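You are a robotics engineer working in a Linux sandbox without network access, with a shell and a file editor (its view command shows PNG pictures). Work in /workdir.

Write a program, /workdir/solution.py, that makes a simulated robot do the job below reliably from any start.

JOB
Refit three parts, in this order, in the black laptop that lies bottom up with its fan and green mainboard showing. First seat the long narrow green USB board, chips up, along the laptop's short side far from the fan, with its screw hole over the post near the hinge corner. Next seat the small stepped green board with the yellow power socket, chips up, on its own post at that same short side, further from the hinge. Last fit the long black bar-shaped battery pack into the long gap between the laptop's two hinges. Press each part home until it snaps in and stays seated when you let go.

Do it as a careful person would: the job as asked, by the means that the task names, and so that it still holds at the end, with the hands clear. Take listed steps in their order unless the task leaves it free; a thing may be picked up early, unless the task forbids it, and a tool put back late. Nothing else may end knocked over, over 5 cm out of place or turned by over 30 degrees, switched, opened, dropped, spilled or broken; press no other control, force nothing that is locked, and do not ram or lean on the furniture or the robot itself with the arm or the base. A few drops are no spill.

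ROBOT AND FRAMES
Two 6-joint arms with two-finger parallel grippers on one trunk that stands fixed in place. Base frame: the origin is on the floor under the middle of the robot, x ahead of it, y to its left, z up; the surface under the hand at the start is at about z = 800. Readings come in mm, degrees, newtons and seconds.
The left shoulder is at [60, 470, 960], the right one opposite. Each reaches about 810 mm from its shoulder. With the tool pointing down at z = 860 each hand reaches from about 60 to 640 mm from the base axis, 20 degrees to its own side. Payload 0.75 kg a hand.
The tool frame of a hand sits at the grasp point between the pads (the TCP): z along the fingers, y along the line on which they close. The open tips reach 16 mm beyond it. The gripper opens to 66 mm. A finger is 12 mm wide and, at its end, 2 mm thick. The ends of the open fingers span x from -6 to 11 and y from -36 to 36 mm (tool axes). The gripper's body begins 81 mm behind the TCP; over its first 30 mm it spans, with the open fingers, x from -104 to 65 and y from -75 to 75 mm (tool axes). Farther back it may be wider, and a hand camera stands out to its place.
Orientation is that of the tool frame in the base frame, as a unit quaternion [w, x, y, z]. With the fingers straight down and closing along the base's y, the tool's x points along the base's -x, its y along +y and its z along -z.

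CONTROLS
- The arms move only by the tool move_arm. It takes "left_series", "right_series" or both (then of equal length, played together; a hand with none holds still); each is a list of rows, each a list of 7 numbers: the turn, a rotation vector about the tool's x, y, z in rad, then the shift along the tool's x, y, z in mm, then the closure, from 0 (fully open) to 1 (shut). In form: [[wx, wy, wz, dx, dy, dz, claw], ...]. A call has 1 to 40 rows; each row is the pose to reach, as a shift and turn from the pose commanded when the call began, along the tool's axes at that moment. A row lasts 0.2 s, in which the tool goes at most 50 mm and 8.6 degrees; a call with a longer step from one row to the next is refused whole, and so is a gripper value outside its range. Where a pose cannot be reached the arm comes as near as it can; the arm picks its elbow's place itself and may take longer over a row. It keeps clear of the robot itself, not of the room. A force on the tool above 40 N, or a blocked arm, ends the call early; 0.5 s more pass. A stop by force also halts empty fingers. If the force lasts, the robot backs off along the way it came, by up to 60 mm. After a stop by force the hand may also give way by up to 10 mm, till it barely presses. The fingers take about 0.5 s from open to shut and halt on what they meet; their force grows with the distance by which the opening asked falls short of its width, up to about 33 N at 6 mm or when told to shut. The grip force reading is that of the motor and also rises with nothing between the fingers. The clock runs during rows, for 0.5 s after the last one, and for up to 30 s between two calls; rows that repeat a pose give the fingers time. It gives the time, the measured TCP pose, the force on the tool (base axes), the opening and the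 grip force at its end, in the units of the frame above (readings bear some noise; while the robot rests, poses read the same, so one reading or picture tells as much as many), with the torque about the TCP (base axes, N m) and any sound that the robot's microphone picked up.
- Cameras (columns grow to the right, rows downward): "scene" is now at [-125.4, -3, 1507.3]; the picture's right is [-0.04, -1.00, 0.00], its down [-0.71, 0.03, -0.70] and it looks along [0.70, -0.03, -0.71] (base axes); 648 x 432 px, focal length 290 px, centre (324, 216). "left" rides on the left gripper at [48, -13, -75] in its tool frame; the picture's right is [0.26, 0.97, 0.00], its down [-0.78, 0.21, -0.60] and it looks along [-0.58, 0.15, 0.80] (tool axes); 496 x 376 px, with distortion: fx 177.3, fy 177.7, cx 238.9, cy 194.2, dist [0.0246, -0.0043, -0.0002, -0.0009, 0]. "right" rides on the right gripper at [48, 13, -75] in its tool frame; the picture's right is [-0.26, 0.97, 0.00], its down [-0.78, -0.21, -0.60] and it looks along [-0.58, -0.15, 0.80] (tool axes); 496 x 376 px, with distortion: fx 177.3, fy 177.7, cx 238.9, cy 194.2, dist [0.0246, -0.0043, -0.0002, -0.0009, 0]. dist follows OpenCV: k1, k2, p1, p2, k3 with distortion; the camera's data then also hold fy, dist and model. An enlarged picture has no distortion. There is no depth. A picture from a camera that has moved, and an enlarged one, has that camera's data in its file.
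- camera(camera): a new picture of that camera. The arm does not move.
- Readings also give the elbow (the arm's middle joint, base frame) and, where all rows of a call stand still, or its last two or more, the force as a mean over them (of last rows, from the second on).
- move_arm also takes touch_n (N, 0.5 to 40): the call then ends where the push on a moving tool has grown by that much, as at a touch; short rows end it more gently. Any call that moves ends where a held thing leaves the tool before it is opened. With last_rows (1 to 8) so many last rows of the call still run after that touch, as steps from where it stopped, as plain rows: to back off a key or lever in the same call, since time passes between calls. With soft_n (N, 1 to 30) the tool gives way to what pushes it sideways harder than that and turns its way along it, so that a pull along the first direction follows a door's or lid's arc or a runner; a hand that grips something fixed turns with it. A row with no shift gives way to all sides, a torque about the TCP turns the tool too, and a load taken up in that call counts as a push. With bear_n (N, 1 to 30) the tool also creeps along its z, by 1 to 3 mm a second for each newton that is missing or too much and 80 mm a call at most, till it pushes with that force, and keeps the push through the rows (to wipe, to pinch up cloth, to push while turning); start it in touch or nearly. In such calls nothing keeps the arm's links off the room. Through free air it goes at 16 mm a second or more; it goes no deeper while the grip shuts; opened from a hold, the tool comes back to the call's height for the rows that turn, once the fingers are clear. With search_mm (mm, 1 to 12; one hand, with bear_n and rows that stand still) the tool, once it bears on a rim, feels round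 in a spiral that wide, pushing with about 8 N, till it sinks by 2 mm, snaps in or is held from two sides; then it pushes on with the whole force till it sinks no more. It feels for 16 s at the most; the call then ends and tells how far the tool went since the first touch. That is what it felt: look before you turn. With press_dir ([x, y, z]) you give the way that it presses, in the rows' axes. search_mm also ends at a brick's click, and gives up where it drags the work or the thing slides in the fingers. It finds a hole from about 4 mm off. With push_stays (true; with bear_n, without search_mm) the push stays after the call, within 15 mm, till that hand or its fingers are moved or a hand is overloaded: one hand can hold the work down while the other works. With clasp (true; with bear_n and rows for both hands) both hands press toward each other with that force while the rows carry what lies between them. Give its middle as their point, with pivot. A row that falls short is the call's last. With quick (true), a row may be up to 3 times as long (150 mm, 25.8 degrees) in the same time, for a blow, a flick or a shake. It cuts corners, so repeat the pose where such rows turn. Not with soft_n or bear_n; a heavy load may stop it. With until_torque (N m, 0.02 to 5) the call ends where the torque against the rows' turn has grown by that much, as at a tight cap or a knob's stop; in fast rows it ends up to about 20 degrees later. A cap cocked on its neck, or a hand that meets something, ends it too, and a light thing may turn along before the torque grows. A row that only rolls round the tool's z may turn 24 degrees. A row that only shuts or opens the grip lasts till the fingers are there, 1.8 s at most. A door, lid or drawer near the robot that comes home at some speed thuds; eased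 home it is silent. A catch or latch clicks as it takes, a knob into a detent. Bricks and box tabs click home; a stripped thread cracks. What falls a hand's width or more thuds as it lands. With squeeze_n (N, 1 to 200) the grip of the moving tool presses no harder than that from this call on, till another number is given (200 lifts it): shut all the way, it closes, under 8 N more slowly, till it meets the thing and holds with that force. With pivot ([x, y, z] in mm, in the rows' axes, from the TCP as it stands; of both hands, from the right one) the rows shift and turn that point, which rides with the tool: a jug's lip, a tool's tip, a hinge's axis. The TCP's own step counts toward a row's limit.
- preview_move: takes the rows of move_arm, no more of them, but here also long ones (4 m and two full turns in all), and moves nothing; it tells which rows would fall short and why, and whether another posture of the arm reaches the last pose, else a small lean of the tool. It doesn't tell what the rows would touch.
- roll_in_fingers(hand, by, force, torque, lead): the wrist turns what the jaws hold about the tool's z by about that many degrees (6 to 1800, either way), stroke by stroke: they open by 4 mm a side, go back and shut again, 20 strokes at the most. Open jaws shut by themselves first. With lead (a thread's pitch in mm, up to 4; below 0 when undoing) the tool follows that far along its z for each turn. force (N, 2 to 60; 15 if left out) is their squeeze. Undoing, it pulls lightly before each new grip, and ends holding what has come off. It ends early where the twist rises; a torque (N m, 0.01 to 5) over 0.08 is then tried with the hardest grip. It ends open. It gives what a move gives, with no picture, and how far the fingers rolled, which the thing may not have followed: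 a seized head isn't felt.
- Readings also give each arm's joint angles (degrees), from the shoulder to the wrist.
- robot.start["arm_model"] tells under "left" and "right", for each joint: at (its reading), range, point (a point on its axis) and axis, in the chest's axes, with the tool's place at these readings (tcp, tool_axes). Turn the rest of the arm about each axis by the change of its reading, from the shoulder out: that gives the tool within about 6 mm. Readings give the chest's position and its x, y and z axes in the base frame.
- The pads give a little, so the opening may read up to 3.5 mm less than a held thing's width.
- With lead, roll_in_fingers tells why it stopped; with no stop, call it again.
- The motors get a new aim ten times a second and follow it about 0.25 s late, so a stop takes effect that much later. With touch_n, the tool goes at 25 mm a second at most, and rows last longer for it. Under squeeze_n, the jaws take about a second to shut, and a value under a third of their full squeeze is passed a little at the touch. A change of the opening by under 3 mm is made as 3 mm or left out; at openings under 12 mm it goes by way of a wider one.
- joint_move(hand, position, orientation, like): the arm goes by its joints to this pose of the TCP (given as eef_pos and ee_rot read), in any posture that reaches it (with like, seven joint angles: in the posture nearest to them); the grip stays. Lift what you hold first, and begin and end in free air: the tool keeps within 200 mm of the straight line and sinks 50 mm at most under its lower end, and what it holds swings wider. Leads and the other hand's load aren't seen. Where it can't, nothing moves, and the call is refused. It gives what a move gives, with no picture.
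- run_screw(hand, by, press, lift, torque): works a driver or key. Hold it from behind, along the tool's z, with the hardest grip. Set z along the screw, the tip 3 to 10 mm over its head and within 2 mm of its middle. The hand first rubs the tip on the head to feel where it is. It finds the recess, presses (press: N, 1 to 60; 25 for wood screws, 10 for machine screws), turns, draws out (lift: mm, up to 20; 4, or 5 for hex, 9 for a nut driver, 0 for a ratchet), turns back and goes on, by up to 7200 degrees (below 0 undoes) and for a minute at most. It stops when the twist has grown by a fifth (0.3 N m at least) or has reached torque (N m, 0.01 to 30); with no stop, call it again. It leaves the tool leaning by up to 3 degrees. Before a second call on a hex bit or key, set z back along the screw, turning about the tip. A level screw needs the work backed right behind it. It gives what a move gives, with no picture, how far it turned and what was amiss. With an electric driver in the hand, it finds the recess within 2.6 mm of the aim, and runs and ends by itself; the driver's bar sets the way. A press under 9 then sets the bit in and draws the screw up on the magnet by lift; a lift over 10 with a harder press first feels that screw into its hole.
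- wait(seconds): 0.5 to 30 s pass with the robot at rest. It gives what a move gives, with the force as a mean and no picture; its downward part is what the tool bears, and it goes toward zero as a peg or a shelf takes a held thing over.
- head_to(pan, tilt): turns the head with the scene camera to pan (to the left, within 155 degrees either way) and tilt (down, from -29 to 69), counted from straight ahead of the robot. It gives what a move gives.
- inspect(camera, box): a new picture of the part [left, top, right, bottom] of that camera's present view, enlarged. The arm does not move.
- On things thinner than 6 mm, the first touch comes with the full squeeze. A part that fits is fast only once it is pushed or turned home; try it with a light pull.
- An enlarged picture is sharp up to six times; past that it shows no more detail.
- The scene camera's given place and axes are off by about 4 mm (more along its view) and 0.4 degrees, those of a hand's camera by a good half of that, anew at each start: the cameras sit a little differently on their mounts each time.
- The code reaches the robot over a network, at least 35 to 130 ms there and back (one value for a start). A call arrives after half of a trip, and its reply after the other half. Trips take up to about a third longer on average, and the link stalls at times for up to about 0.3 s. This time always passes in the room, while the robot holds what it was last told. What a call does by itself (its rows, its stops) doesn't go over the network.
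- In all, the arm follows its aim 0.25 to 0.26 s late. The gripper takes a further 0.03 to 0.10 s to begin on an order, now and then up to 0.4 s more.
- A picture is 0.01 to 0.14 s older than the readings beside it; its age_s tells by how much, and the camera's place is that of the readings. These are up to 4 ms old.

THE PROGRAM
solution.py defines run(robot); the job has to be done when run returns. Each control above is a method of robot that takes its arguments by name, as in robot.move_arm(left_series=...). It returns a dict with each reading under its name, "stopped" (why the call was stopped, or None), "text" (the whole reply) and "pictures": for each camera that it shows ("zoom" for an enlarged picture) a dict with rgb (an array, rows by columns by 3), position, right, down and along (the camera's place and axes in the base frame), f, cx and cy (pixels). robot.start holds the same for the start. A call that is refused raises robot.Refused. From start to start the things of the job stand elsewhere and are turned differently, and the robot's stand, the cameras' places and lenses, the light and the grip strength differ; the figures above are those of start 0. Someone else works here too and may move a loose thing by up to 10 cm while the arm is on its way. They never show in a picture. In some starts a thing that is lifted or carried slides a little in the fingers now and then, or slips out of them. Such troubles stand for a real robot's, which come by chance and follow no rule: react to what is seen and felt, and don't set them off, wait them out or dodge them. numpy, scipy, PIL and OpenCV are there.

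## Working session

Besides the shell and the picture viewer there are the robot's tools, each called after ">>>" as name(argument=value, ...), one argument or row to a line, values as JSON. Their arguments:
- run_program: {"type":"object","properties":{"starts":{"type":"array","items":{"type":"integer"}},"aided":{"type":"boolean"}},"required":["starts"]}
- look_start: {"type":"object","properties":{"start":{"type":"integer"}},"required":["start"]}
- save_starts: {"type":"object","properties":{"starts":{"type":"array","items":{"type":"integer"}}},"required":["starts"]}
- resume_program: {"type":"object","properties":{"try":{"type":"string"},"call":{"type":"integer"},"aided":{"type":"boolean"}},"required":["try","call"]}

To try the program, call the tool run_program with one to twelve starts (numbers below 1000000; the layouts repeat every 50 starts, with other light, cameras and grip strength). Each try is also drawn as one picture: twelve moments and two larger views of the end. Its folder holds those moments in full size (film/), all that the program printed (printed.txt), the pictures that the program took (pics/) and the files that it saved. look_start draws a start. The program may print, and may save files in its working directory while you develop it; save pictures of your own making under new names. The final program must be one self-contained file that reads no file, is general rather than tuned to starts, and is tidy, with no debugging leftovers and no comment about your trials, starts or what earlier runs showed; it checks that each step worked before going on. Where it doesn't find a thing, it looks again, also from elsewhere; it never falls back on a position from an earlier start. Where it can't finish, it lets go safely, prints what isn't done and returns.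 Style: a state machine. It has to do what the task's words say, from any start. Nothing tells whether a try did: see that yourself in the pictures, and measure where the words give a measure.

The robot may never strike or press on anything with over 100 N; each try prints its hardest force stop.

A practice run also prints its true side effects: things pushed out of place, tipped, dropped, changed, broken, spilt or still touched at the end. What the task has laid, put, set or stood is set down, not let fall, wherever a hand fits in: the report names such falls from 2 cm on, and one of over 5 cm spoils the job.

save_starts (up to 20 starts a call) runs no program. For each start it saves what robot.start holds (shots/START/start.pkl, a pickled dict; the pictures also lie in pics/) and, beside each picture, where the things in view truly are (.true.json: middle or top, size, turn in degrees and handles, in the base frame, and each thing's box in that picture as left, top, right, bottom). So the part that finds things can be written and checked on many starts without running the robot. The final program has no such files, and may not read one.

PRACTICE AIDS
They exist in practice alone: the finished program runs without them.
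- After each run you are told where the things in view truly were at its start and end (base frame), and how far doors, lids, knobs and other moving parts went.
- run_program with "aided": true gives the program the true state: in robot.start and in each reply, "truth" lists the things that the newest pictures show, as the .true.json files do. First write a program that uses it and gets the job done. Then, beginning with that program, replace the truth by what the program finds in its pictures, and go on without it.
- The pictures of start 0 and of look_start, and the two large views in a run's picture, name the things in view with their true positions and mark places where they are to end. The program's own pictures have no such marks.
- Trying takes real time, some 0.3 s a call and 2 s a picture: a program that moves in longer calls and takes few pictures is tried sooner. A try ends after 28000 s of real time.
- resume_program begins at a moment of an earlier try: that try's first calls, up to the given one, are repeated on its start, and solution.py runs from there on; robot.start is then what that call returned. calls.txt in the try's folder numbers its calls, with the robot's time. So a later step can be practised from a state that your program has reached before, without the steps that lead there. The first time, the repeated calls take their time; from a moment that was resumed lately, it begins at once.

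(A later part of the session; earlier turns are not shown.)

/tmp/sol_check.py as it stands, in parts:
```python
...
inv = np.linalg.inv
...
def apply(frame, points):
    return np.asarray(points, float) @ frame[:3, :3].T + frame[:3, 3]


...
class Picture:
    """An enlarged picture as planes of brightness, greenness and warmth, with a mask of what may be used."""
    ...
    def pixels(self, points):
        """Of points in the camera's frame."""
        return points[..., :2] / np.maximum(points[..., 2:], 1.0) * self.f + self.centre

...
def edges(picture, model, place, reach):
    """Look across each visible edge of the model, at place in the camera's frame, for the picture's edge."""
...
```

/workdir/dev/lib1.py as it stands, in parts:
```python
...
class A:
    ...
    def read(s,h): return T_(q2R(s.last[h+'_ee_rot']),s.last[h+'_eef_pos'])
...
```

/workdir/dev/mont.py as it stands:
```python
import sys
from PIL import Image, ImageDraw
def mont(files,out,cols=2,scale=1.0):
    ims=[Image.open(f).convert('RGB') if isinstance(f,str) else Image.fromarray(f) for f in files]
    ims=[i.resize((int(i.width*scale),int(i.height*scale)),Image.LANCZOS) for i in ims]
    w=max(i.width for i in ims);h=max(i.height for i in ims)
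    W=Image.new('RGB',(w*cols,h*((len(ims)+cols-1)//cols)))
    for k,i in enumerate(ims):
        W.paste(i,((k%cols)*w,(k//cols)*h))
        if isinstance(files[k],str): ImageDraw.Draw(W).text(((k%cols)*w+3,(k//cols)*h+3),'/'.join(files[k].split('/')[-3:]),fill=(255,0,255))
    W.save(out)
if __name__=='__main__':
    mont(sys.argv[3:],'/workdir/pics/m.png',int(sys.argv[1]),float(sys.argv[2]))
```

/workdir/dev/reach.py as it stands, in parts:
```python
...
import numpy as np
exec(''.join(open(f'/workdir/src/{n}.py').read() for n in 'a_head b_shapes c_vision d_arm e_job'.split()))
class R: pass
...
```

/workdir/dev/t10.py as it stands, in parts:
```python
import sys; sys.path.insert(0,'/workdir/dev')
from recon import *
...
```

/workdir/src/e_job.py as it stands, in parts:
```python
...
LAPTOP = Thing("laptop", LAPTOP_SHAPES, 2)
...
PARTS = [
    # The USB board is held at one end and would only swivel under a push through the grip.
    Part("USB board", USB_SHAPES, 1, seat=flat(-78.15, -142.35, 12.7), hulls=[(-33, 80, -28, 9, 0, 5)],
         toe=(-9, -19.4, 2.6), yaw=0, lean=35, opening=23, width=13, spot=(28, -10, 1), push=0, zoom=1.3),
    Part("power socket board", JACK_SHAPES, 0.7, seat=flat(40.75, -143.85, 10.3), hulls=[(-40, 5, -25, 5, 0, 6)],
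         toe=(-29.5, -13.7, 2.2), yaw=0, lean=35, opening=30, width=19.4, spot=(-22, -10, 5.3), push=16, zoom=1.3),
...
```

>>> run_program(
  starts=[0,3,16,14],
)

```text
start 0: the program ran to its end; ended at 207 s after 174 calls; force stops 0; side effects: none; picture: runs/021_start0/film.png
truly, at the start (base frame, mm): opened laptop middle [495.0, 77.0, 814.0], turned -91.0 degrees; usb board middle [460.0, -199.0, 803.0], turned -90.0 degrees; laptop battery pack middle [333.0, 100.0, 809.0], turned -90.0 degrees; power jack board middle [578.0, -192.0, 803.0], turned -90.0 degrees; cooling fan middle [464.0, 189.0, 814.0], turned to -0.0 degrees (shut 0.0, open 360.0); laptop lid middle [504.0, 77.0, 803.0], turned to -0.0 degrees (shut 0.0, open 135.0); wireless card middle [662.0, -348.0, 801.0], turned -78.0 degrees; clock battery middle [550.0, 240.0, 819.0], turned -91.0 degrees
truly, at the end (base frame, mm): opened laptop middle [495.0, 77.0, 814.0], turned -91.0 degrees; clock battery middle [550.0, 240.0, 819.0], turned -91.0 degrees; cooling fan middle [464.0, 189.0, 814.0], turned to -0.0 degrees (shut 0.0, open 360.0); wireless card middle [662.0, -348.0, 801.0], turned -78.0 degrees; usb board middle [437.0, -73.0, 815.0], turned -91.0 degrees; power jack board middle [515.0, -77.0, 814.0], turned -91.0 degrees; nylon spudger middle [607.0, 619.0, 802.0], turned -89.0 degrees; laptop battery pack middle [395.0, 79.0, 816.0], turned -91.0 degrees; grey aerial lead middle [498.0, -25.0, 811.0]; black aerial lead middle [493.0, -22.0, 811.0]; laptop lid middle [503.0, 77.0, 803.0], turned to -0.0 degrees (shut 0.0, open 135.0); dust brush middle [635.0, 625.0, 808.0], turned -86.0 degrees; grey aerial plug middle [509.0, 27.0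, 811.0], turned -60.0 degrees; black aerial plug middle [502.0, 30.0, 811.0], turned -67.0 degrees; red tester screwdriver middle [800.0, -438.0, 811.0], turned -123.0 degrees
truly, parts that move: cooling fan turns from 0 (shut) to 360 (open) degrees: -0 at the start, -0 to -0 on the way, -0 at the end; laptop lid turns from 0 (shut) to 135 (open) degrees: -0 at the start, -0 to -0 on the way, -0 at the end; right top drawer slides from 0 (shut) to 340 (open) mm: 0 at the start, 0 to 0 on the way, 0 at the end
All three parts are seated.

start 3: the program ran to its end; ended at 327 s after 287 calls; force stops 0; side effects: none; picture: runs/021_start3/film.png
truly, at the start (base frame, mm): opened laptop middle [534.0, 197.0, 814.0], turned -93.0 degrees; laptop battery pack middle [333.0, 200.0, 809.0], turned -90.0 degrees; usb board middle [460.0, -99.0, 803.0], turned -90.0 degrees; black aerial lead middle [529.0, 98.0, 811.0]; grey aerial lead middle [535.0, 95.0, 811.0]; cooling fan middle [506.0, 310.0, 814.0], turned to -0.0 degrees (shut 0.0, open 360.0); laptop lid middle [543.0, 197.0, 803.0], turned to -0.0 degrees (shut 0.0, open 135.0); power jack board middle [578.0, -92.0, 803.0], turned -90.0 degrees; clock battery middle [593.0, 358.0, 819.0], turned -93.0 degrees
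truly, at the end (base frame, mm): opened laptop middle [533.0, 197.0, 814.0], turned -93.0 degrees; cooling fan middle [506.0, 310.0, 814.0], turned to 0.0 degrees (shut 0.0, open 360.0); clock battery middle [593.0, 359.0, 819.0], turned -93.0 degrees; laptop battery pack middle [433.0, 202.0, 816.0], turned -93.0 degrees; laptop lid middle [542.0, 197.0, 803.0], turned to -0.0 degrees (shut 0.0, open 135.0); black aerial plug middle [539.0, 151.0, 811.0], turned -69.0 degrees; wireless card middle [662.0, -248.0, 801.0], turned -78.0 degrees; grey aerial plug middle [547.0, 147.0, 811.0], turned -62.0 degrees; black aerial lead middle [528.0, 99.0, 811.0]; grey aerial lead middle [534.0, 96.0, 811.0]; usb board middle [471.0, 49.0, 815.0], turned -93.0 degrees; power jack board middle [549.0, 43.0, 814.0], turned -93.0 degrees; red tester screwdriver middle [800.0, -338.0, 811.0], turned -123.0 degrees
truly, parts that move: cooling fan turns from 0 (shut) to 360 (open) degrees: -0 at the start, -0 to -0 on the way, 0 at the end; laptop lid turns from 0 (shut) to 135 (open) degrees: -0 at the start, -0 to -0 on the way, -0 at the end; right top drawer slides from 0 (shut) to 340 (open) mm: 0 at the start, 0 to 0 on the way, 0 at the end
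All three parts are seated.

start 16: the program ran to its end; ended at 407 s after 358 calls; force stops 0; side effects: none; picture: runs/021_start16/film.png
truly, at the start (base frame, mm): opened laptop middle [539.0, 162.0, 814.0], turned -88.0 degrees; laptop battery pack middle [383.0, 200.0, 809.0], turned -90.0 degrees; usb board middle [510.0, -99.0, 803.0], turned -90.0 degrees; cooling fan middle [502.0, 272.0, 814.0], turned to -0.0 degrees (shut 0.0, open 360.0); laptop lid middle [548.0, 162.0, 803.0], turned to -0.0 degrees (shut 0.0, open 135.0); clock battery middle [586.0, 327.0, 819.0], turned -88.0 degrees; power jack board middle [628.0, -92.0, 803.0], turned -90.0 degrees
truly, at the end (base frame, mm): opened laptop middle [537.0, 159.0, 814.0], turned -89.0 degrees; cooling fan middle [502.0, 270.0, 814.0], turned to 0.1 degrees (shut 0.0, open 360.0); clock battery middle [586.0, 324.0, 819.0], turned -89.0 degrees; laptop battery pack middle [437.0, 157.0, 816.0], turned -88.0 degrees; laptop lid middle [546.0, 159.0, 803.0], turned to -0.0 degrees (shut 0.0, open 135.0); black aerial plug middle [547.0, 113.0, 811.0], turned -65.0 degrees; wireless card middle [712.0, -248.0, 801.0], turned -78.0 degrees; grey aerial plug middle [555.0, 110.0, 811.0], turned -59.0 degrees; usb board middle [485.0, 7.0, 815.0], turned -89.0 degrees; power jack board middle [564.0, 6.0, 814.0], turned -88.0 degrees; black aerial lead middle [539.0, 60.0, 811.0]; grey aerial lead middle [545.0, 58.0, 811.0]
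truly, parts that move: cooling fan turns from 0 (shut) to 360 (open) degrees: -0 at the start, -0 to 0.1 on the way, 0.1 at the end; laptop lid turns from 0 (shut) to 135 (open) degrees: -0 at the start, -0 to -0 on the way, -0 at the end; right top drawer slides from 0 (shut) to 340 (open) mm: 0 at the start, 0 to 0 on the way, 0 at the end
inspect: the power socket board has not snapped in
approach: the power socket board is not where it was
All three parts are seated.

start 14: the program ran to its end; ended at 229 s after 200 calls; force stops 0; side effects: none; picture: runs/021_start14/film.png
truly, at the start (base frame, mm): opened laptop middle [591.0, 79.0, 814.0], turned -70.0 degrees; laptop battery pack middle [383.0, 150.0, 809.0], turned -90.0 degrees; usb board middle [510.0, -149.0, 803.0], turned -90.0 degrees; cooling fan middle [522.0, 173.0, 814.0], turned to -0.0 degrees (shut 0.0, open 360.0); clock battery middle [584.0, 251.0, 819.0], turned -70.0 degrees; power jack board middle [629.0, -142.0, 803.0], turned -90.0 degrees; laptop lid middle [599.0, 82.0, 803.0], turned to -0.0 degrees (shut 0.0, open 135.0)
truly, at the end (base frame, mm): opened laptop middle [591.0, 79.0, 814.0], turned -70.0 degrees; clock battery middle [584.0, 251.0, 819.0], turned -70.0 degrees; cooling fan middle [522.0, 173.0, 814.0], turned to -0.0 degrees (shut 0.0, open 360.0); usb board middle [591.0, -82.0, 815.0], turned -70.0 degrees; wireless card middle [712.0, -298.0, 801.0], turned -78.0 degrees; power jack board middle [666.0, -57.0, 814.0], turned -70.0 degrees; laptop battery pack middle [497.0, 45.0, 816.0], turned -70.0 degrees; laptop lid middle [599.0, 82.0, 803.0], turned to -0.0 degrees (shut 0.0, open 135.0); black aerial lead middle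 [625.0, -14.0, 811.0]; nylon spudger middle [657.0, 670.0, 802.0], turned -89.0 degrees; grey aerial lead middle [631.0, -14.0, 811.0]
truly, parts that move: cooling fan turns from 0 (shut) to 360 (open) degrees: -0 at the start, -0 to -0 on the way, -0 at the end; laptop lid turns from 0 (shut) to 135 (open) degrees: -0 at the start, -0 to -0 on the way, -0 at the end; right top drawer slides from 0 (shut) to 340 (open) mm: 0 at the start, 0 to 0 on the way, 0 at the end
All three parts are seated.
```

```bash
cd /workdir; ./lg 021 16 "approach.*jack" "plan.*bat" | grep -v " g " | cut -c1-125
```

```text
== approach 93.6 jack
 search jack 35 [0.08 0.32 0.53 0.53 0.35 0.31 0.52 0.53 0.31 0.29] off [-1.41 -15.04 -10.03 0.52 3.03 -4.14] 0.5s
== grasp 99.9 jack
 search jack 36 [0.57 0.57 0.58 0.32 0.58 0.34 0.32 0.55 0.35 0.54] off [-0.02 0.14 0.31 1.04 1.01 0.4] 0.2s
 search jack 37 [0.24 0.64 0.32 0.22] off [3.07 -0.85 1.43 1.45 1.66 -0.17] 0.0s
== carry 113.3 jack
== land 117.8 jack
 search jack 42 [0.54 0.54 0.53 0.22 0.54 0.54 0.23 0.32 0.54 0.54] off [0.19 -0.18 -0.02 0.01 -0.48 -0.33] 0.2s
 search laptop 42 [0.12 0.84 0.32 0.44] off [6.93 -11.38 -1.71 1.82 5.04 -2.52] 0.2s
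42 s 0.54*10 0.84*4 [-3.2 10.1 25.8] [1.5 -0.6 1.6] mis 10.6 toe [-29.3 -13.9 2.3] F [-18.03 -23.3 1.34] 19.4
 search jack 43 [0.56 0.56 0.56 0.33 0.57 0.56 0.3 0.32 0.56 0.24] off [-0.24 -0.01 0.47 -0.64 0.06 0.09] 0.2s
43 s 0.57*10 0.77 [-2 0.3 16.3] [-0.5 -0.1 0.1] mis 2.0 toe [-29 -13.9 1.6] F [-13.83 -16.6 2.27] 19.4
 search jack 44 [0.56 0.56 0.32 0.27 0.57 0.23 0.57 0.3 0.56 0.24] off [-0.21 0.09 0.18 0.21 0.92 0.26] 0.2s
44 s 0.57*10 0.79 [-1.9 1 6.3] [-0.3 1 0.4] mis 2.1 toe [-28.9 -13.8 1] F [-4.96 -5.29 4.6] 19.4
 search jack 45 [0.51 0.51 0.3 0.24 0.38 0.42 0.52 0.51 0.23 0.25] off [0.34 -0.31 -0.42 -1.26 -0.95 -0.37] 0.2s
45 s 0.52*10 0.78 [-0.3 0 7.1] [-1.4 -0.5 -0.4] mis 0.3 toe [-29.1 -13.7 1.6] F [-8.86 -11.6 0.49] 19.4
 search jack 46 [0.54 0.54 0.31 0.54 0.54 0.27 0.54 0.3 0.54 0.24] off [-0.18 0.29 0.12 1.61 0.51 0.14] 0.2s
46 s 0.54*10 0.78 [-0.4 2.4 6] [1.6 0.9 -0.3] mis 2.4 toe [-29 -13.9 1.6] F [4.89 7.4 -0.18] 19.4
 search jack 47 [0.51 0.51 0.31 0.24 0.35 0.52 0.27 0.51 0.23 0.51] off [0.24 -0.23 -0.13 -0.98 -0.73 -0.18] 0.1s
47 s 0.52*10 0.78 [-0.3 -0.2 7.2] [-1 -0.3 -0.1] mis 0.3 toe [-29.2 -13.8 1.9] F [-6.52 -9.39 -1.77] 19.4
 search jack 48 [0.55 0.55 0.32 0.55 0.55 0.31 0.55 0.3 0.55 0.23] off [0.12 0.44 -0.25 1.98 -0.6 0.29] 0.2s
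48 s 0.55*10 0.77 [-0.4 2.1 6.2] [1.5 -0.8 0.4] mis 2.1 toe [-29.3 -14 3] F [1.67 3.79 0.85] 19.4
 search jack 49 [0.5 0.5 0.44 0.3 0.36 0.5 0.27 0.3 0.5 0.25] off [-0.03 -0.25 0.02 -0.81 0.45 -0.24] 0.2s
49 s 0.50*10 0.79 [-0.2 -0 7.4] [0.1 -0.4 0] mis 0.2 toe [-29.3 -13.9 2.5] F [-7.39 -9.31 -0.96] 19.4
 search jack 50 [0.55 0.56 0.31 0.27 0.44 0.24 0.56 0.55 0.31 0.26] off [-0.24 0.15 0.29 0.76 0.78 0.15] 0.2s
50 s 0.56*10 0.78 [-0.5 0.8 8.4] [1.1 0.5 0.1] mis 0.9 toe [-29.1 -13.9 2] F [-13.04 -15.71 0.6] 19.4
 search jack 51 [0.51 0.51 0.31 0.22 0.32 0.51 0.21 0.28 0.31 0.51] off [0.26 -0.21 -0.45 -1.07 -0.67 -0.25] 0.1s
51 s 0.51*10 0.79 [-0.2 -0.5 2.2] [-0.7 -0.4 0.4] mis 0.5 toe [-29.3 -13.9 2.5] F [-3.27 -4.46 3.81] 19.4
 push 4 F [-12.38 -15.83 8.15] [560.4 -11 808]
 push 7 F [-7.12 -10.34 12.08] [560.4 -11 807.9]
 push 10 F [-8.29 -13.04 13.77] [560.3 -10.9 807.9]
 push 13 F [11.3 11.64 18.39] [560.4 -11 807.9]
 push 16 F [-4.13 -10.27 18.87] [560.3 -11.1 807.9]
 push 2 F [-7.51 -8.44 8.11] [560 -10.6 807.6]
 search jack 52 [0.5 0.51 0.38 0.31 0.35 0.51 0.5 0.3 0.5 0.25] off [0.11 -0.15 0.17 -0.72 -0.78 -0.13] 0.2s
52 s 0.51*10 0.78 [-0.4 -0.3 6.5] [-1.9 -1.1 -0.2] mis 0.5 toe [-29.3 -13.9 2.6] F [-1.13 -1.66 -7.6] 19.4
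 search jack 53 [0.5 0.51 0.32 0.32 0.34 0.23 0.48 0.3 0.51 0.51] off [-0.13 -0.18 0.32 -1.38 0.16 0.02] 0.2s
53 s 0.51*10 0.78 [1.8 -1 6.3] [-1.7 0.5 -0.4] mis 2.0 toe [-29.2 -13.7 1.9] F [-13.33 -14.67 0.74] 19.4
 search jack 54 [0.52 0.52 0.3 0.2 0.37 0.34 0.21 0.29 0.52 0.52] off [-0.03 0.09 -0.18 -0.05 -0.06 0.2] 0.2s
54 s 0.52*10 0.79 [-0.5 0.4 2] [-0.6 0.5 0.2] mis 0.7 toe [-29.2 -13.7 2.1] F [22.12 25.9 -4.47] 19.4
 search jack 55 [0.53 0.53 0.39 0.32 0.38 0.32 0.53 0.31 0.38 0.19] off [0 0.03 -0.11 0.05 0.09 0.03] 0.2s
55 s 0.53*10 0.80 [-0.4 0.6 2] [0.1 -0 0.4] mis 0.7 toe [-29.2 -13.7 2.1] F [18.87 22.64 1.57] 19.4
 push 4 F [-2.39 -4.91 3.62] [559.3 -10.6 808.6]
 push 7 F [4.99 4.25 6.44] [559.3 -10.6 808.2]
 push 10 F [-7.19 -11.52 8.52] [559.3 -10.7 808.2]
 push 13 F [-7.23 -12.53 10.82] [559.2 -10.5 808.2]
 push 16 F [16.82 16.73 15.59] [559.3 -10.7 808]
 push 2 F [-6.17 -7.66 3.07] [560.2 -9 808.5]
 search jack 56 [0.57 0.58 0.33 0.21 0.58 0.58 0.57 0.32 0.58 0.58] off [-0.19 0.33 0.55 1.66 0.69 0.34] 0.2s
56 s 0.58*10 0.82 [0.9 4.2 17.3] [2.1 1.2 -0.4] mis 4.3 toe [-29.2 -13.8 1.7] F [10.57 10.95 -7.2] 19.4
 search jack 57 [0.55 0.55 0.33 0.55 0.55 0.24 0.25 0.33 0.55 0.55] off [-0.13 -0.04 -0.13 0.64 0.75 -0.16] 0.1s
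57 s 0.55*10 0.80 [-2.5 1.5 5.7] [0.4 0.6 0.3] mis 2.9 toe [-29 -13.9 1.6] F [-12.65 -15.24 2.96] 19.4
 search jack 58 [0.51 0.51 0.31 0.43 0.36 0.52 0.25 0.51 0.22 0.2] off [0.26 -0.19 -0.25 -0.75 -0.85 -0.31] 0.1s
58 s 0.52*10 0.79 [-0.4 0.1 6.6] [-0.6 -0.9 -0.2] mis 0.4 toe [-29.2 -13.8 2.1] F [-0.28 0.31 2.69] 19.4
 search jack 59 [0.51 0.52 0.31 0.3 0.32 0.52 0.2 0.29 0.52 0.22] off [-0.08 -0.15 0.11 -1.14 0.19 0.04] 0.1s
59 s 0.52*10 0.79 [-0.4 -0.4 2.7] [-1.2 0.3 0.2] mis 0.6 toe [-29.1 -13.7 1.6] F [12.48 16.98 -0.66] 19.4
 search jack 60 [0.52 0.53 0.32 0.22 0.32 0.31 0.23 0.3 0.52 0.52] off [0.07 -0.07 -0.11 -0.95 -0.3 0.07] 0.2s
60 s 0.53*10 0.80 [-0.3 -0.4 2.6] [-1.5 -0.4 -0.1] mis 0.5 toe [-29.2 -13.6 1.6] F [17.53 22.72 1.82] 19.4
 search jack 61 [0.52 0.52 0.31 0.32 0.34 0.32 0.23 0.31 0.52 0.52] off [0.04 0.06 -0.07 -0.07 -0.22 0.04] 0.2s
61 s 0.52*10 0.79 [-0.1 -0.1 2.3] [-0.4 0.2 -0.5] mis 0.2 toe [-29.2 -13.7 1.8] F [11.48 15 -0.04] 19.4
 search jack 62 [0.52 0.52 0.32 0.34 0.35 0.32 0.22 0.31 0.52 0.52] off [0.06 0.12 -0.22 0.41 0.05 0.06] 0.2s
62 s 0.52*10 0.79 [0.1 -0 1.9] [0.2 0.2 -0.5] mis 0.2 toe [-29.3 -13.7 2.1] F [15.8 19.5 0.81] 19.4
 push 4 F [9.09 10.04 3.83] [560.7 -10.7 807.8]
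 push 7 F [17.91 20.03 6.46] [560.7 -10.8 807.8]
 push 10 F [-6.24 -10.22 7.88] [559.8 -11 807.9]
 push 13 F [14.39 13.95 11.84] [559.8 -11.1 807.8]
 push 16 F [-2.23 -7.92 12.62] [559.6 -11 807.9]
 push 2 F [-17.6 -21.56 2.41] [560.5 -9 811.5]
 search jack 63 [0.56 0.57 0.35 0.23 0.58 0.57 0.26 0.33 0.57 0.58] off [-0.17 0.29 0.69 1.81 -0 0.29] 0.2s
63 s 0.58*10 0.80 [1.1 2.5 17.1] [2.2 0.6 -0.2] mis 2.7 toe [-29.2 -13.8 1.8] F [11.22 13.96 -6.47] 19.4
 search jack 64 [0.56 0.55 0.54 0.31 0.55 0.3 0.55 0.3 0.55 0.55] off [0.08 0.01 -0.32 0.24 -0.14 -0.06] 0.2s
64 s 0.56*10 0.79 [-1.7 2.7 5.9] [0.5 -0.6 0.6] mis 3.2 toe [-29.3 -13.9 2.3] F [12.92 14.82 -2.15] 19.4
 search jack 65 [0.5 0.5 0.42 0.31 0.51 0.5 0.5 0.31 0.45 0.24] off [-0.01 -0.28 -0.01 -1.08 0.25 -0.26] 0.2s
65 s 0.51*10 0.78 [-0.4 -0.4 7.7] [-0.8 0.2 0] mis 0.5 toe [-29.2 -13.8 1.9] F [-2.41 -1.76 3.29] 19.4
 search jack 66 [0.5 0.51 0.3 0.24 0.51 0.51 0.21 0.29 0.51 0.51] off [-0.26 0.01 0.29 0.11 0.73 0.06] 0.2s
66 s 0.51*10 0.78 [-1.7 0.6 6.2] [-0.2 1.4 0.2] mis 1.8 toe [-29 -13.7 1.3] F [2.09 3.25 -0.17] 19.4
 search jack 67 [0.56 0.57 0.32 0.26 0.56 0.22 0.56 0.56 0.22 0.56] off [0.11 0.13 -0.08 0.73 -0.28 0.04] 0.2s
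67 s 0.57*10 0.77 [-1.2 1 6.5] [0.6 0.2 -0.4] mis 1.6 toe [-29.1 -13.8 1.7] F [8.27 9.45 0.12] 19.4
 search jack 68 [0.52 0.52 0.31 0.18 0.52 0.52 0.52 0.3 0.52 0.52] off [0.11 -0.05 -0.4 0.33 0.14 -0.16] 0.2s
68 s 0.52*10 0.78 [-1.1 0.3 5] [0.5 0.4 -0] mis 1.1 toe [-29.2 -13.8 2.1] F [-3.42 -3.67 -1.97] 19.4
 search jack 69 [0.52 0.51 0.31 0.41 0.51 0.51 0.51 0.31 0.51 0.22] off [0.09 -0.02 -0.06 -0.01 -0.27 -0.06] 0.1s
69 s 0.52*10 0.79 [-0.9 0.1 5.1] [0 0.2 0.4] mis 0.9 toe [-29.2 -13.8 2.3] F [-6.58 -8.35 -2.32] 19.4
 search jack 70 [0.53 0.53 0.37 0.3 0.35 0.28 0.53 0.3 0.37 0.53] off [0.01 -0.1 0.1 -0.84 -0.32 -0.06] 0.1s
70 s 0.53*10 0.80 [0.4 0.2 2.5] [-0.6 -0.8 0.6] mis 0.4 toe [-29.2 -13.8 2.1] F [13.29 18.56 6.38] 19.4
 search jack 71 [0.52 0.52 0.32 0.31 0.32 0.33 0.23 0.3 0.52 0.52] off [-0.04 -0.05 0.01 -1.06 0.05 0.21] 0.2s
71 s 0.52*10 0.79 [-0.2 -0.6 2.4] [-0.9 -0.2 0.4] mis 0.6 toe [-29.2 -13.7 1.8] F [14.58 18.84 -0.05] 19.4
== release 198.5 jack
== inspect 202.8 jack
 search jack 72 [0.2 0.56 0.37 0.36 0.55 0.54 0.55 0.38 0.3 0.38] off [-4.15 4.34 -0.07 -0.8 -1.97 9.25] 0.2s
72 s 0.56*10 0.80 [0 0 2.5] [-1.8 -2.1 9.4] mis 2.7 toe [-33.6 -15.9 21] F [4.18 5.64 -7.41] 39.4
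>>> inspect: the jack has not snapped in
== recover 204.8 jack
== survey 217.2 jack
spot laptop 74 [539.22 158.77 800 0 0 1.36] 0.87
spot jack 76 [580.65 18.6 812 0 0 11.32] 0.85
spot bat 78 [376.58 197.83 800 0 0 -0.33] 0.89
== plan 218.4 jack
plan right lean 41 False [52, 39]
== approach 218.4 jack
 search jack 79 [0.06 0.43 0.28 0.29 0.27 0.32 0.26 0.44 0.33 0.27] off [-0.68 -14.43 -10.48 0.77 0.03 -4.39] 0.5s
>>> approach: the jack is not where it was
== recover 233.3 jack
== survey 242.6 jack
spot laptop 81 [539.47 159.39 800 0 0 1.36] 0.87
spot jack 83 [581.14 18.94 812 0 0 11.33] 0.85
spot bat 85 [376.13 198.56 800 0 0 -0.24] 0.89
== plan 243.9 jack
plan right lean 41 False [51, 39]
== approach 243.9 jack
 search jack 86 [0.08 0.43 0.28 0.26 0.31 0.27 0.24 0.46 0.36 0.29] off [-1.26 -14.56 -10.22 -0.43 0.5 -3.55] 0.5s
== grasp 257.8 jack
 search jack 87 [0.5 0.49 0.34 0.32 0.47 0.36 0.18 0.35 0.49 0.15] off [-0.28 -0.22 0.51 0.09 0 -0.27] 0.2s
 search jack 88 [0.09 0.55 0.35 0.5 0.55 0.32 0.56 0.56 0.24 0.55] off [4.39 -3.62 0.96 -0.01 0.5 -0.29] 0.2s
 search jack 89 [0.57 0.58 0.25 0.27 0.57 0.55 0.25 0.57 0.57 0.26] off [0.79 0.48 0.52 0.56 0.41 -0.01] 0.2s
 search jack 90 [0.56 0.56 0.55 0.24 0.56 0.56 0.56 0.56 0.56 0.25] off [0.15 -0.37 0.37 0.25 -0.03 0.05] 0.2s
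 search jack 91 [0.56 0.56 0.55 0.27 0.55 0.55 0.56 0.56 0.55 0.26] off [0.23 0.18 0.03 0.32 -0.04 0.08] 0.2s
 search jack 92 [0.56 0.57 0.33 0.26 0.56 0.47 0.57 0.57 0.25 0.17] off [0.18 -0.51 -0.01 0.25 -0.14 -0.03] 0.2s
 search jack 93 [0.38 0.6 0.33 0.19] off [0.71 2.68 0.47 1.49 -0.21 1.6] 0.1s
== carry 277.1 jack
== land 280.2 jack
 search jack 94 [0.32 0.57 0.31 0.24 0.36 0.18 0.2 0.57 0.57 0.24] off [0.05 -1.35 -8.88 -0.99 9.1 -2.23] 0.2s
 search laptop 94 [0.15 0.15 0.17 0.16 0.14 0.14 0.13 0.88 0.88 0.32] off [7.88 -14.97 -3.87 1.58 5.08 -2.93] 0.5s
94 s 0.57*10 0.88*10 [-2.1 15.8 17.3] [-0.6 4.9 1.1] mis 16.0 toe [-32.7 -14 5.3] F [-16.09 -22.48 2.13] 19.4
 search laptop 95 [0.19 0.83 0.83 0.37] off [5.67 -3.89 0.19 -0.14 -0.42 -0.92] 0.2s
95 s 0.62 0.83*4 [-4 4.7 7.7] [1.1 1.6 1.6] mis 6.2 toe [-32.5 -13.9 4.5] F [-3.49 -2.42 0.18] 19.4
 search jack 96 [0.58 0.58 0.42 0.24 0.58 0.32 0.31 0.58 0.58 0.24] off [-0.33 -0.56 0.33 -1.92 0.76 -0.53] 0.2s
96 s 0.58*10 0.79 [-0.8 -0.6 8.2] [-2.3 0.5 -0.5] mis 1.0 toe [-32.1 -13.8 3.3] F [15.02 21.86 -7.1] 19.4
 search jack 97 [0.59 0.59 0.35 0.24 0.59 0.59 0.26 0.59 0.59 0.27] off [-0.3 -0 0.32 -0.49 0.23 0.13] 0.1s
97 s 0.59*10 0.80 [-2 -1.5 5.2] [-1.1 0.9 -0.1] mis 2.5 toe [-31.8 -13.8 2.7] F [17.06 24.56 -7.54] 19.4
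 search jack 98 [0.59 0.6 0.28 0.6] off [0.29 0.26 -0.38 1.16 -0.19 0.21] 0.1s
98 s 0.60*4 0.81 [0.1 0.2 6.1] [1 -0.4 0.1] mis 0.2 toe [-32.1 -13.8 3.5] F [0.87 0.7 -1.78] 19.4
99 s 0.60 0.80 [0.2 -0.4 1.5] [0.2 0.1 0.1] mis 0.4 toe [-32.1 -13.9 3.6] F [-10.02 -13.36 3.92] 19.4
 push 4 F [4.09 4.88 7.13] [557.1 -19.7 806.9]
 push 7 F [9.7 11.03 9.4] [557.1 -19.8 806.8]
 push 10 F [1.4 -0.02 13.04] [557.1 -19.7 806.8]
 push 13 F [6.76 5.07 14.81] [557.1 -19.8 806.9]
 push 16 F [7.63 6.86 17.15] [556 -19.8 805.8]
 push 2 F [-10.3 -15.82 6.17] [556.4 -19.6 806.4]
100 s 0.62 0.80 [-1.1 -0 14.6] [0.6 -1.3 0.4] mis 1.1 toe [-31.6 -13.8 1.9] F [15.05 18.88 -8.86] 19.4
 search jack 101 [0.58 0.58 0.23 0.57 0.57 0.3 0.3 0.57 0.57 0.25] off [0.29 -0.14 -0.55 -0.23 -0.36 -0.22] 0.2s
101 s 0.58*10 0.79 [-1 -0.5 6.5] [-0.3 -0.6 -0.4] mis 1.1 toe [-31.8 -13.7 2.6] F [-5.16 -7.62 -1.44] 19.4
102 s 0.62 0.80 [0 2.5 10.5] [0.7 -1 0.1] mis 2.5 toe [-31.8 -13.8 2.5] F [-6.84 -8.04 -0.42] 19.4
 search jack 103 [0.57 0.57 0.26 0.57 0.57 0.36 0.35 0.57 0.57 0.24] off [0.14 -0.09 -0.35 -0.2 -0.09 -0.12] 0.2s
103 s 0.57*10 0.80 [-0.5 -0 8.1] [-0.3 0.1 -0.1] mis 0.5 toe [-31.9 -13.8 2.8] F [-8.59 -11.33 -1.9] 19.4
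104 s 0.61 0.80 [0.8 1.6 10.5] [0.2 -0.5 0.4] mis 1.8 toe [-31.9 -13.8 2.7] F [-2.84 -3.32 0.93] 19.4
 search jack 105 [0.6 0.61 0.27 0.28] off [-0.08 0.06 -0.04 0.55 0.29 0.03] 0.1s
105 s 0.61*4 0.80 [-0.5 0.5 7.3] [0.6 0.3 0.4] mis 0.7 toe [-31.8 -13.8 2.7] F [7.89 11.72 -1.02] 19.4
 search jack 106 [0.56 0.56 0.19 0.24 0.57 0.57 0.32 0.56 0.55 0.39] off [0.27 -0.29 -0.41 -1.06 -0.43 -0.4] 0.2s
106 s 0.57*10 0.79 [-0 -0.7 5.3] [-0.4 -0.5 -0.1] mis 0.7 toe [-32 -13.8 3.1] F [2.73 4.08 4.24] 19.4
 search jack 107 [0.57 0.57 0.2 0.24 0.57 0.57 0.27 0.57 0.57 0.35] off [0.27 0.01 -0.24 -0.14 -0.35 0.02] 0.2s
107 s 0.57*10 0.79 [0.1 0.1 2.2] [-0 -0 0.2] mis 0.2 toe [-32.2 -13.8 3.5] F [4 7.1 -0.66] 19.4
 push 4 F [-6.68 -8.75 3] [555.6 -18.1 807.2]
 push 7 F [10.95 15.98 5.89] [555.7 -18.4 806.3]
 push 10 F [1.6 0.56 7.51] [555.5 -18.4 806.4]
 push 13 F [6.35 6.57 9.69] [555.2 -18.4 806.1]
 !! 329.1 move_arm ['heard: snap'] snap None
 push 16 F [-6.14 -10.75 14.05] [555 -18.2 805.6]
 push 2 F [-7.72 -7.87 3.01] [555 -18.1 805.5]
== release 330.4 jack
== inspect 334.4 jack
 search jack 108 [0.52 0.52 0.31 0.17 0.52 0.3 0.53 0.32 0.52 0.52] off [-1.65 1.1 1.04 -1.48 0.45 -0.01] 0.2s
108 s 0.53*10 0.81 [-0.7 -0.5 1.7] [-2 1.1 0.1] mis 0.9 toe [-32.3 -13.5 24.8] F [0.93 0.42 -7.54] 40.6
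== next_part 336.6 jack
```

```bash
cd /workdir && ./lg 021 16 | grep "^spot" | head -4; cat > dev/crop.py <<'E'
import sys,pickle,glob,json
sys.path.insert(0,'/workdir/dev')
import numpy as np, cv2
from PIL import Image
exec(''.join(open(f'/workdir/src/{n}.py').read() for n in 'a_head b_shapes c_vision d_arm e_job'.split()))
from mont import mont
TH={t.name:t for t in PARTS+[LAPTOP]}
ALIAS={'usb':'USB board','jack':'power socket board','bat':'battery pack','lap':'laptop'}
_c={}
def zooms(run):
    if run not in _c: _c[run]=sorted(glob.glob(f'/workdir/runs/{run}/pics/*zoom*.png'),key=lambda f:int(f.split('/')[-1].split('_')[0]))
    return _c[run]
def fits(run): return pickle.load(open(f'/workdir/runs/{run}/fits.pkl','rb'))
def load(run,fit):
    n,name,share,M,f,c,mask=fit
    rgb=np.array(Image.open(zooms(run)[n-1]).convert('RGB'))
    p=Picture(dict(rgb=rgb,right=[1,0,0],down=[0,1,0],along=[0,0,1],position=[0,0,0],f=f,cx=c[0]+.5,cy=c[1]+.5))
    p.rgb=rgb; p.mask=np.unpackbits(mask)[:p.mask.size].reshape(p.mask.shape); p.tag=f'{run}:{n}'
    return p,M
def ortho(p,M,box,z,k=12,model=None):
    x0,x1,y0,y1=box
    W,H=int((y1-y0)*k),int((x1-x0)*k)
    G=np.array([[0,-1/k,x1],[-1/k,0,y1],[0,0,z],[0,0,1]])
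    K=np.array([[p.f,0,p.centre[0]],[0,p.f,p.centre[1]],[0,0,1]])
    Hh=K@(M@G)[:3]
    im=cv2.warpPerspective(p.rgb,Hh,(W,H),flags=cv2.INTER_CUBIC|cv2.WARP_INVERSE_MAP)
    if model is not None:
        f=edges(p,model,M,2)
        if f is not None:
            seen,t,a,s=f; px=p.pixels(apply(M,model.points[seen])); miss=np.linalg.norm(t-px,axis=1)
            q=np.c_[px,np.ones(len(px))]@inv(Hh).T; q=q[:,:2]/q[:,2:]
            for (u,v),m,ss in zip(q,miss,s): cv2.circle(im,(int(round(u)),int(round(v))),1,(0,0,255) if m<1 and ss>.08 else (255,0,0),-1)
    cv2.putText(im,p.tag,(3,12),0,.4,(255,0,255),1)
    return im
if __name__=='__main__':
    name=ALIAS[sys.argv[1]]; out=[]
    box,z,k={'jack':((-43,8,-28,8),5.2,9),'usb':((-36,82,-30,11),1,6),'bat':((-12,28,-65,65),18,5)}[sys.argv[1]]
    for a in sys.argv[2:]:
        run,n=a.split(':'); run=run.replace('_','_start')
        f=[f for f in fits(run) if f[0]==int(n) and f[1]==name][0]
        p,M=load(run,f); out.append(ortho(p,M,box,z,k,TH[name].model))
    mont(out,'/workdir/pics/m.png',{'jack':4,'usb':5,'bat':2}[sys.argv[1]],1)
E
ls runs/021_start16/pics | head -8; python3 dev/crop.py jack 021_16:35 021_16:40 021_16:42 021_16:51 021_16:79 021_16:92 021_16:107 021_16:108
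```

```text
spot laptop 4 [540.66 159.76 800 0 0 1.79] 0.95
spot usb 6 [487.06 -93.35 800 0 0 -0.18] 0.86
spot jack 8 [646.61 -84.98 800 0 0 0.1] 0.87
spot bat 12 None 0.38
000_left.json
000_left.png
000_right.json
000_right.png
000_scene.json
000_scene.png
002_zoom.json
002_zoom.png
```

View /workdir/pics/m.png

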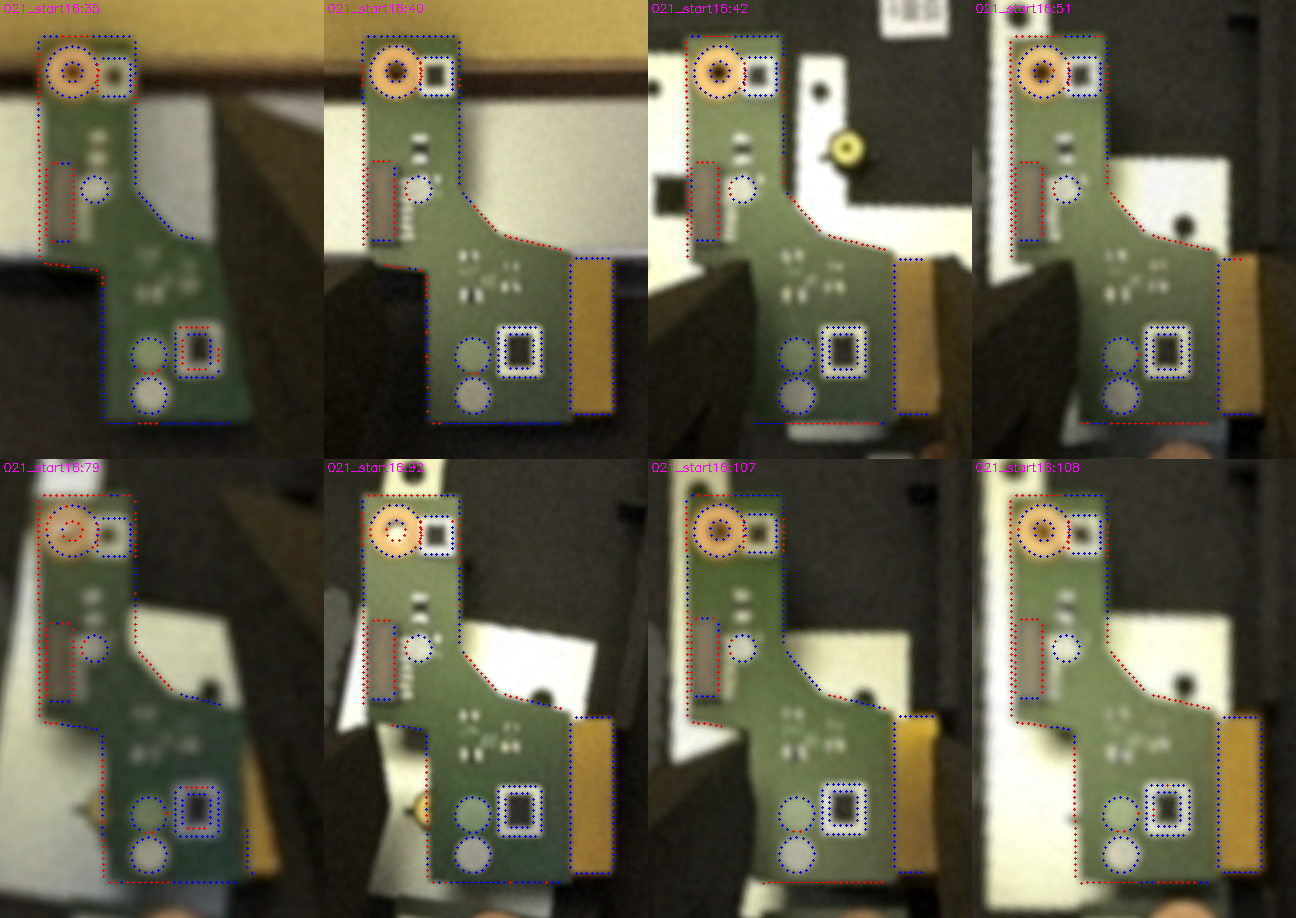

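```bash
cd /workdir && cat > sm <<'E'
#!/bin/bash
# sm run starts : short summary of landings
r=$1; shift
for s in "$@"; do echo "#### $s"; ./lg $r $s | awk '
/ s /{last=$0; n++; next}
/ g /{lastg=$0; ng++; next}
/^ push/{ if(last!=""){print "  ("n") "last; last="";n=0}; p=p" "$2":"substr($6,1,length($6)-1); next}
/heard/{p=p" *"$(NF-1)"*"; next}
/^ search|^cal|^== (prepare|plan|approach|grasp|land|release|next|survey|inspect|finish)/{ if($0~/release|next/&&last!=""){print "  ("n") "last; last="";n=0}; if(p!=""){print "   push"p; p=""}; next}
/^spot/{ if($0~/None/) print; next}
{ if(p!=""){print "   push"p; p=""}; if(last!=""){print "  ("n") "last; last="";n=0}; if($0~/carry/){print "  ("ng") "lastg; ng=0} else print}' | sed 's/ mis [0-9.]*//' | cut -c1-130; done
E
chmod +x sm; ./sm 021 0 3 14
```

```text
#### 0
plan right lean 35 False [118, 95]
  (6) 17 g 0.79 [0.4 -0 0.6] [-0.2 0.3 -0.1] F [-2.58 -3.64 4.68] 13.1
  (5) 22 s 0.66 0.95 [-0.5 -0.4 1.3] [-0.1 0.1 0.2] toe [-8.6 -19.4 2.9] F [-2.58 -3.24 4.84] 13.1
  (1) 23 s 0.68 0.96 [0.1 -0.4 -0.2] [-0.1 -0 0.1] toe [-9.7 -20.4 27.2] F [1.3 0.82 -8.9] 32.9
== press 56.6 usb
  (1) 24 s 0.72 0.94 [0 -0.4 -0.1] [-0.2 -0.1 0.1] toe [27.8 -9.5 15] F [3.98 4.35 -2.73] 32.9
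   push 4:7.7 *snap* 7:12.9 2:7.58
  (1) 25 s 0.71 0.93 [-0.1 0 -0.1] [0 -0.1 0.1] toe [27.5 -8.8 25.7] F [-0.35 -2.23 -9.22] 32.9
plan right lean 35 False [88, 77]
  (8) 34 g 0.72 [-0.4 -0.2 -0.8] [0.5 0.3 0.2] F [-3.21 -3.74 -0.34] 19.6
  (5) 39 s 0.64 0.83 [0.2 0.6 1.4] [-0.2 0 0] toe [-29.8 -13.7 0.7] F [-11.45 -13.56 6.59] 19.6
   push 4:8.43 *snap* 7:10.28 2:6.71
  (1) 40 s 0.65 0.83 [-0 0 0.1] [-0.2 -0 -0.4] toe [-28.7 -11.6 26.8] F [1.89 1.92 -8.83] 39.6
plan left lean 25 False [110, 94]
  (7) 48 g 0.83 [-0.4 -0.2 -0.1] [-0.2 0.2 -0.2] F [-1.6 1.84 5.2] 18.9
  (7) 55 s 0.88 0.93 [0.5 0.2 2] [-0 0.7 0.4] toe [-0.4 -5.1 7.5] F [-6.34 5.2 4.89] 18.6
   push 4:10.68 7:12.14 10:14.79 *snap* 13:15.87 2:4.17
  (1) 56 s 0.67 0.93 [0.7 -1.2 -1.9] [0.1 -0 0.1] toe [1.7 -3.9 37.7] F [-1.68 1.23 -8.23] 45.8
>>> All three parts are seated.
end 207.2
#### 3
spot bat 12 None 0.22
plan right lean 38 False [102, 52]
  (6) 21 g 0.82 [-0.5 -0.1 -0.6] [0.2 0.3 -0.2] F [-3.97 -5.96 3.5] 13.0
  (5) 26 s 0.70 0.94 [0.3 -0.3 1] [-0.1 -0.1 0.1] toe [-9.6 -19.5 2.2] F [-9.44 -19.3 3.98] 13.0
  (1) 27 s 0.73 0.94 [0.2 -0 0.1] [0 0.2 -0] toe [-9.6 -19.7 26.4] F [3.58 6.31 -6.61] 33.0
== press 67.8 usb
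  (1) 28 s 0.68 0.94*4 [0.3 -0 0.1] [0.3 0.1 -0] toe [29.6 -11.1 20.5] F [9.54 14.72 -2.56] 33.0
   push *snap* 4:11.53 2:10.63
  (1) 29 s 0.68 0.94 [0 0 0] [0.1 0.1 -0] toe [26.7 -12.1 21.3] F [-1.74 -2.48 -0.15] 33.0
plan right lean 35 True [68, 0]
== lay_down 122.4 jack
== recover 139.7 jack
plan left lean 35 False [69, 57]
  (17) 54 g 0.86 [0.3 -0 -2.1] [0.6 0.2 -0] F [-7.53 16.03 3.7] 19.4
  (22) 76 s 0.65 0.82 [-0.4 0.6 1.3] [0.2 0.2 -0.2] toe [-29.2 -13.8 0.2] F [11.49 -13.79 -1.12] 19.4
   push 4:0.86 7:5.3 10:6.49 13:9.57 *snap* 16:14.41 2:0.08
  (1) 77 s 0.63 0.82 [0 0 -0.1] [0 -0 -0.5] toe [-29.1 -13 22] F [-1.22 1.08 1.06] 39.6
plan left lean 25 False [125, 104]
  (6) 84 g 0.81 [-0.5 0.4 -0.1] [-0.2 -0.4 0.2] F [-6.68 2.97 3.93] 18.7
  (11) 95 s 0.89 0.93 [0.6 0 1.6] [0 0.5 -0.3] toe [-0.3 -4.6 7.8] F [-8.46 4.17 4.83] 18.7
   push 4:12.21 7:15.38 10:16.11 *snap* 13:17.54 2:7.44
  (1) 96 s 0.72 0.95 [0.7 -1 -2] [-0.2 0.2 -0.3] toe [0.9 -4.6 37.4] F [2.26 -1.32 -6.91] 45.7
>>> All three parts are seated.
end 327.2
#### 14
spot bat 12 None 0.38
plan right lean 35 False [103, 79]
  (7) 22 g 0.78 [0.1 -0 0.6] [0 -0.2 0.1] F [-4.27 -5.25 4.16] 12.9
  (3) 25 s 0.62 0.92 [-0.3 0.4 1.4] [0.5 0.2 0.1] toe [-8.8 -19.3 3] F [15.57 11.68 -5.28] 12.9
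  (1) 26 s 0.61 0.93 [-0.2 -0.2 0.3] [-0.1 0.4 0.2] toe [-11.5 -15 27.9] F [4.38 3.49 -8.09] 33.0
== press 49.4 usb
  (1) 27 s 0.66 0.91 [-0.1 -0.2 -0] [-0.4 0.3 0.1] toe [27.8 -11.8 15.4] F [-5.37 -5.09 -2.01] 33.0
   push 4:6.93 *snap* 7:9.34 2:6.63
  (1) 28 s 0.65 0.92 [0 -0 0.1] [-0.3 0.4 0.2] toe [28.5 -9.8 24.1] F [0.69 -0.18 -8.28] 33.0
plan right lean 41 False [72, 46]
  (9) 38 g 0.65 [-0.5 -0.3 -0.2] [0.3 -0.3 0.5] F [-3.07 -1.44 -0.21] 19.4
  (8) 46 s 0.59*10 0.85 [0.2 0.4 1.8] [0.2 0.1 0] toe [-29.9 -13.5 1] F [14.52 10.86 1.48] 19.4
  (4) 50 s 0.60 0.85 [0.6 0.5 1.9] [0.3 -1 0.1] toe [-30 -13.6 1.3] F [-4.89 -3.6 4.29] 19.4
   push 4:2.78 7:6.82 10:7.52 13:10.85 16:15.45 2:2.03 4:7.64 7:11.25 *snap* 10:12.75 2:5.07
  (1) 51 s 0.54*10 0.81 [-0.3 -0.4 1.3] [-1.6 0.7 0.3] toe [-28.1 -13.4 30.3] F [-3.06 -1.9 -7.48] 39.4
plan left lean 25 False [109, 67]
  (7) 59 g 0.83 [-0.3 0.3 -0.4] [-0.2 -0.2 0.2] F [-5.69 6.2 4.24] 19.0
  (8) 67 s 0.87 0.90 [0.4 -0.1 1.9] [-0.2 0.8 0] toe [-0.2 -4.8 7.4] F [-13.04 12.61 4.57] 18.7
   push 4:9.31 7:11.4 10:13.74 13:17.21 *snap* 16:20.33 2:3.99
  (1) 68 s 0.75 0.92 [1.2 0.6 1.2] [-0.7 -0.2 0.1] toe [1 -7.5 36] F [8 -7.59 -6.57] 45.6
>>> All three parts are seated.
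end 229.4
```

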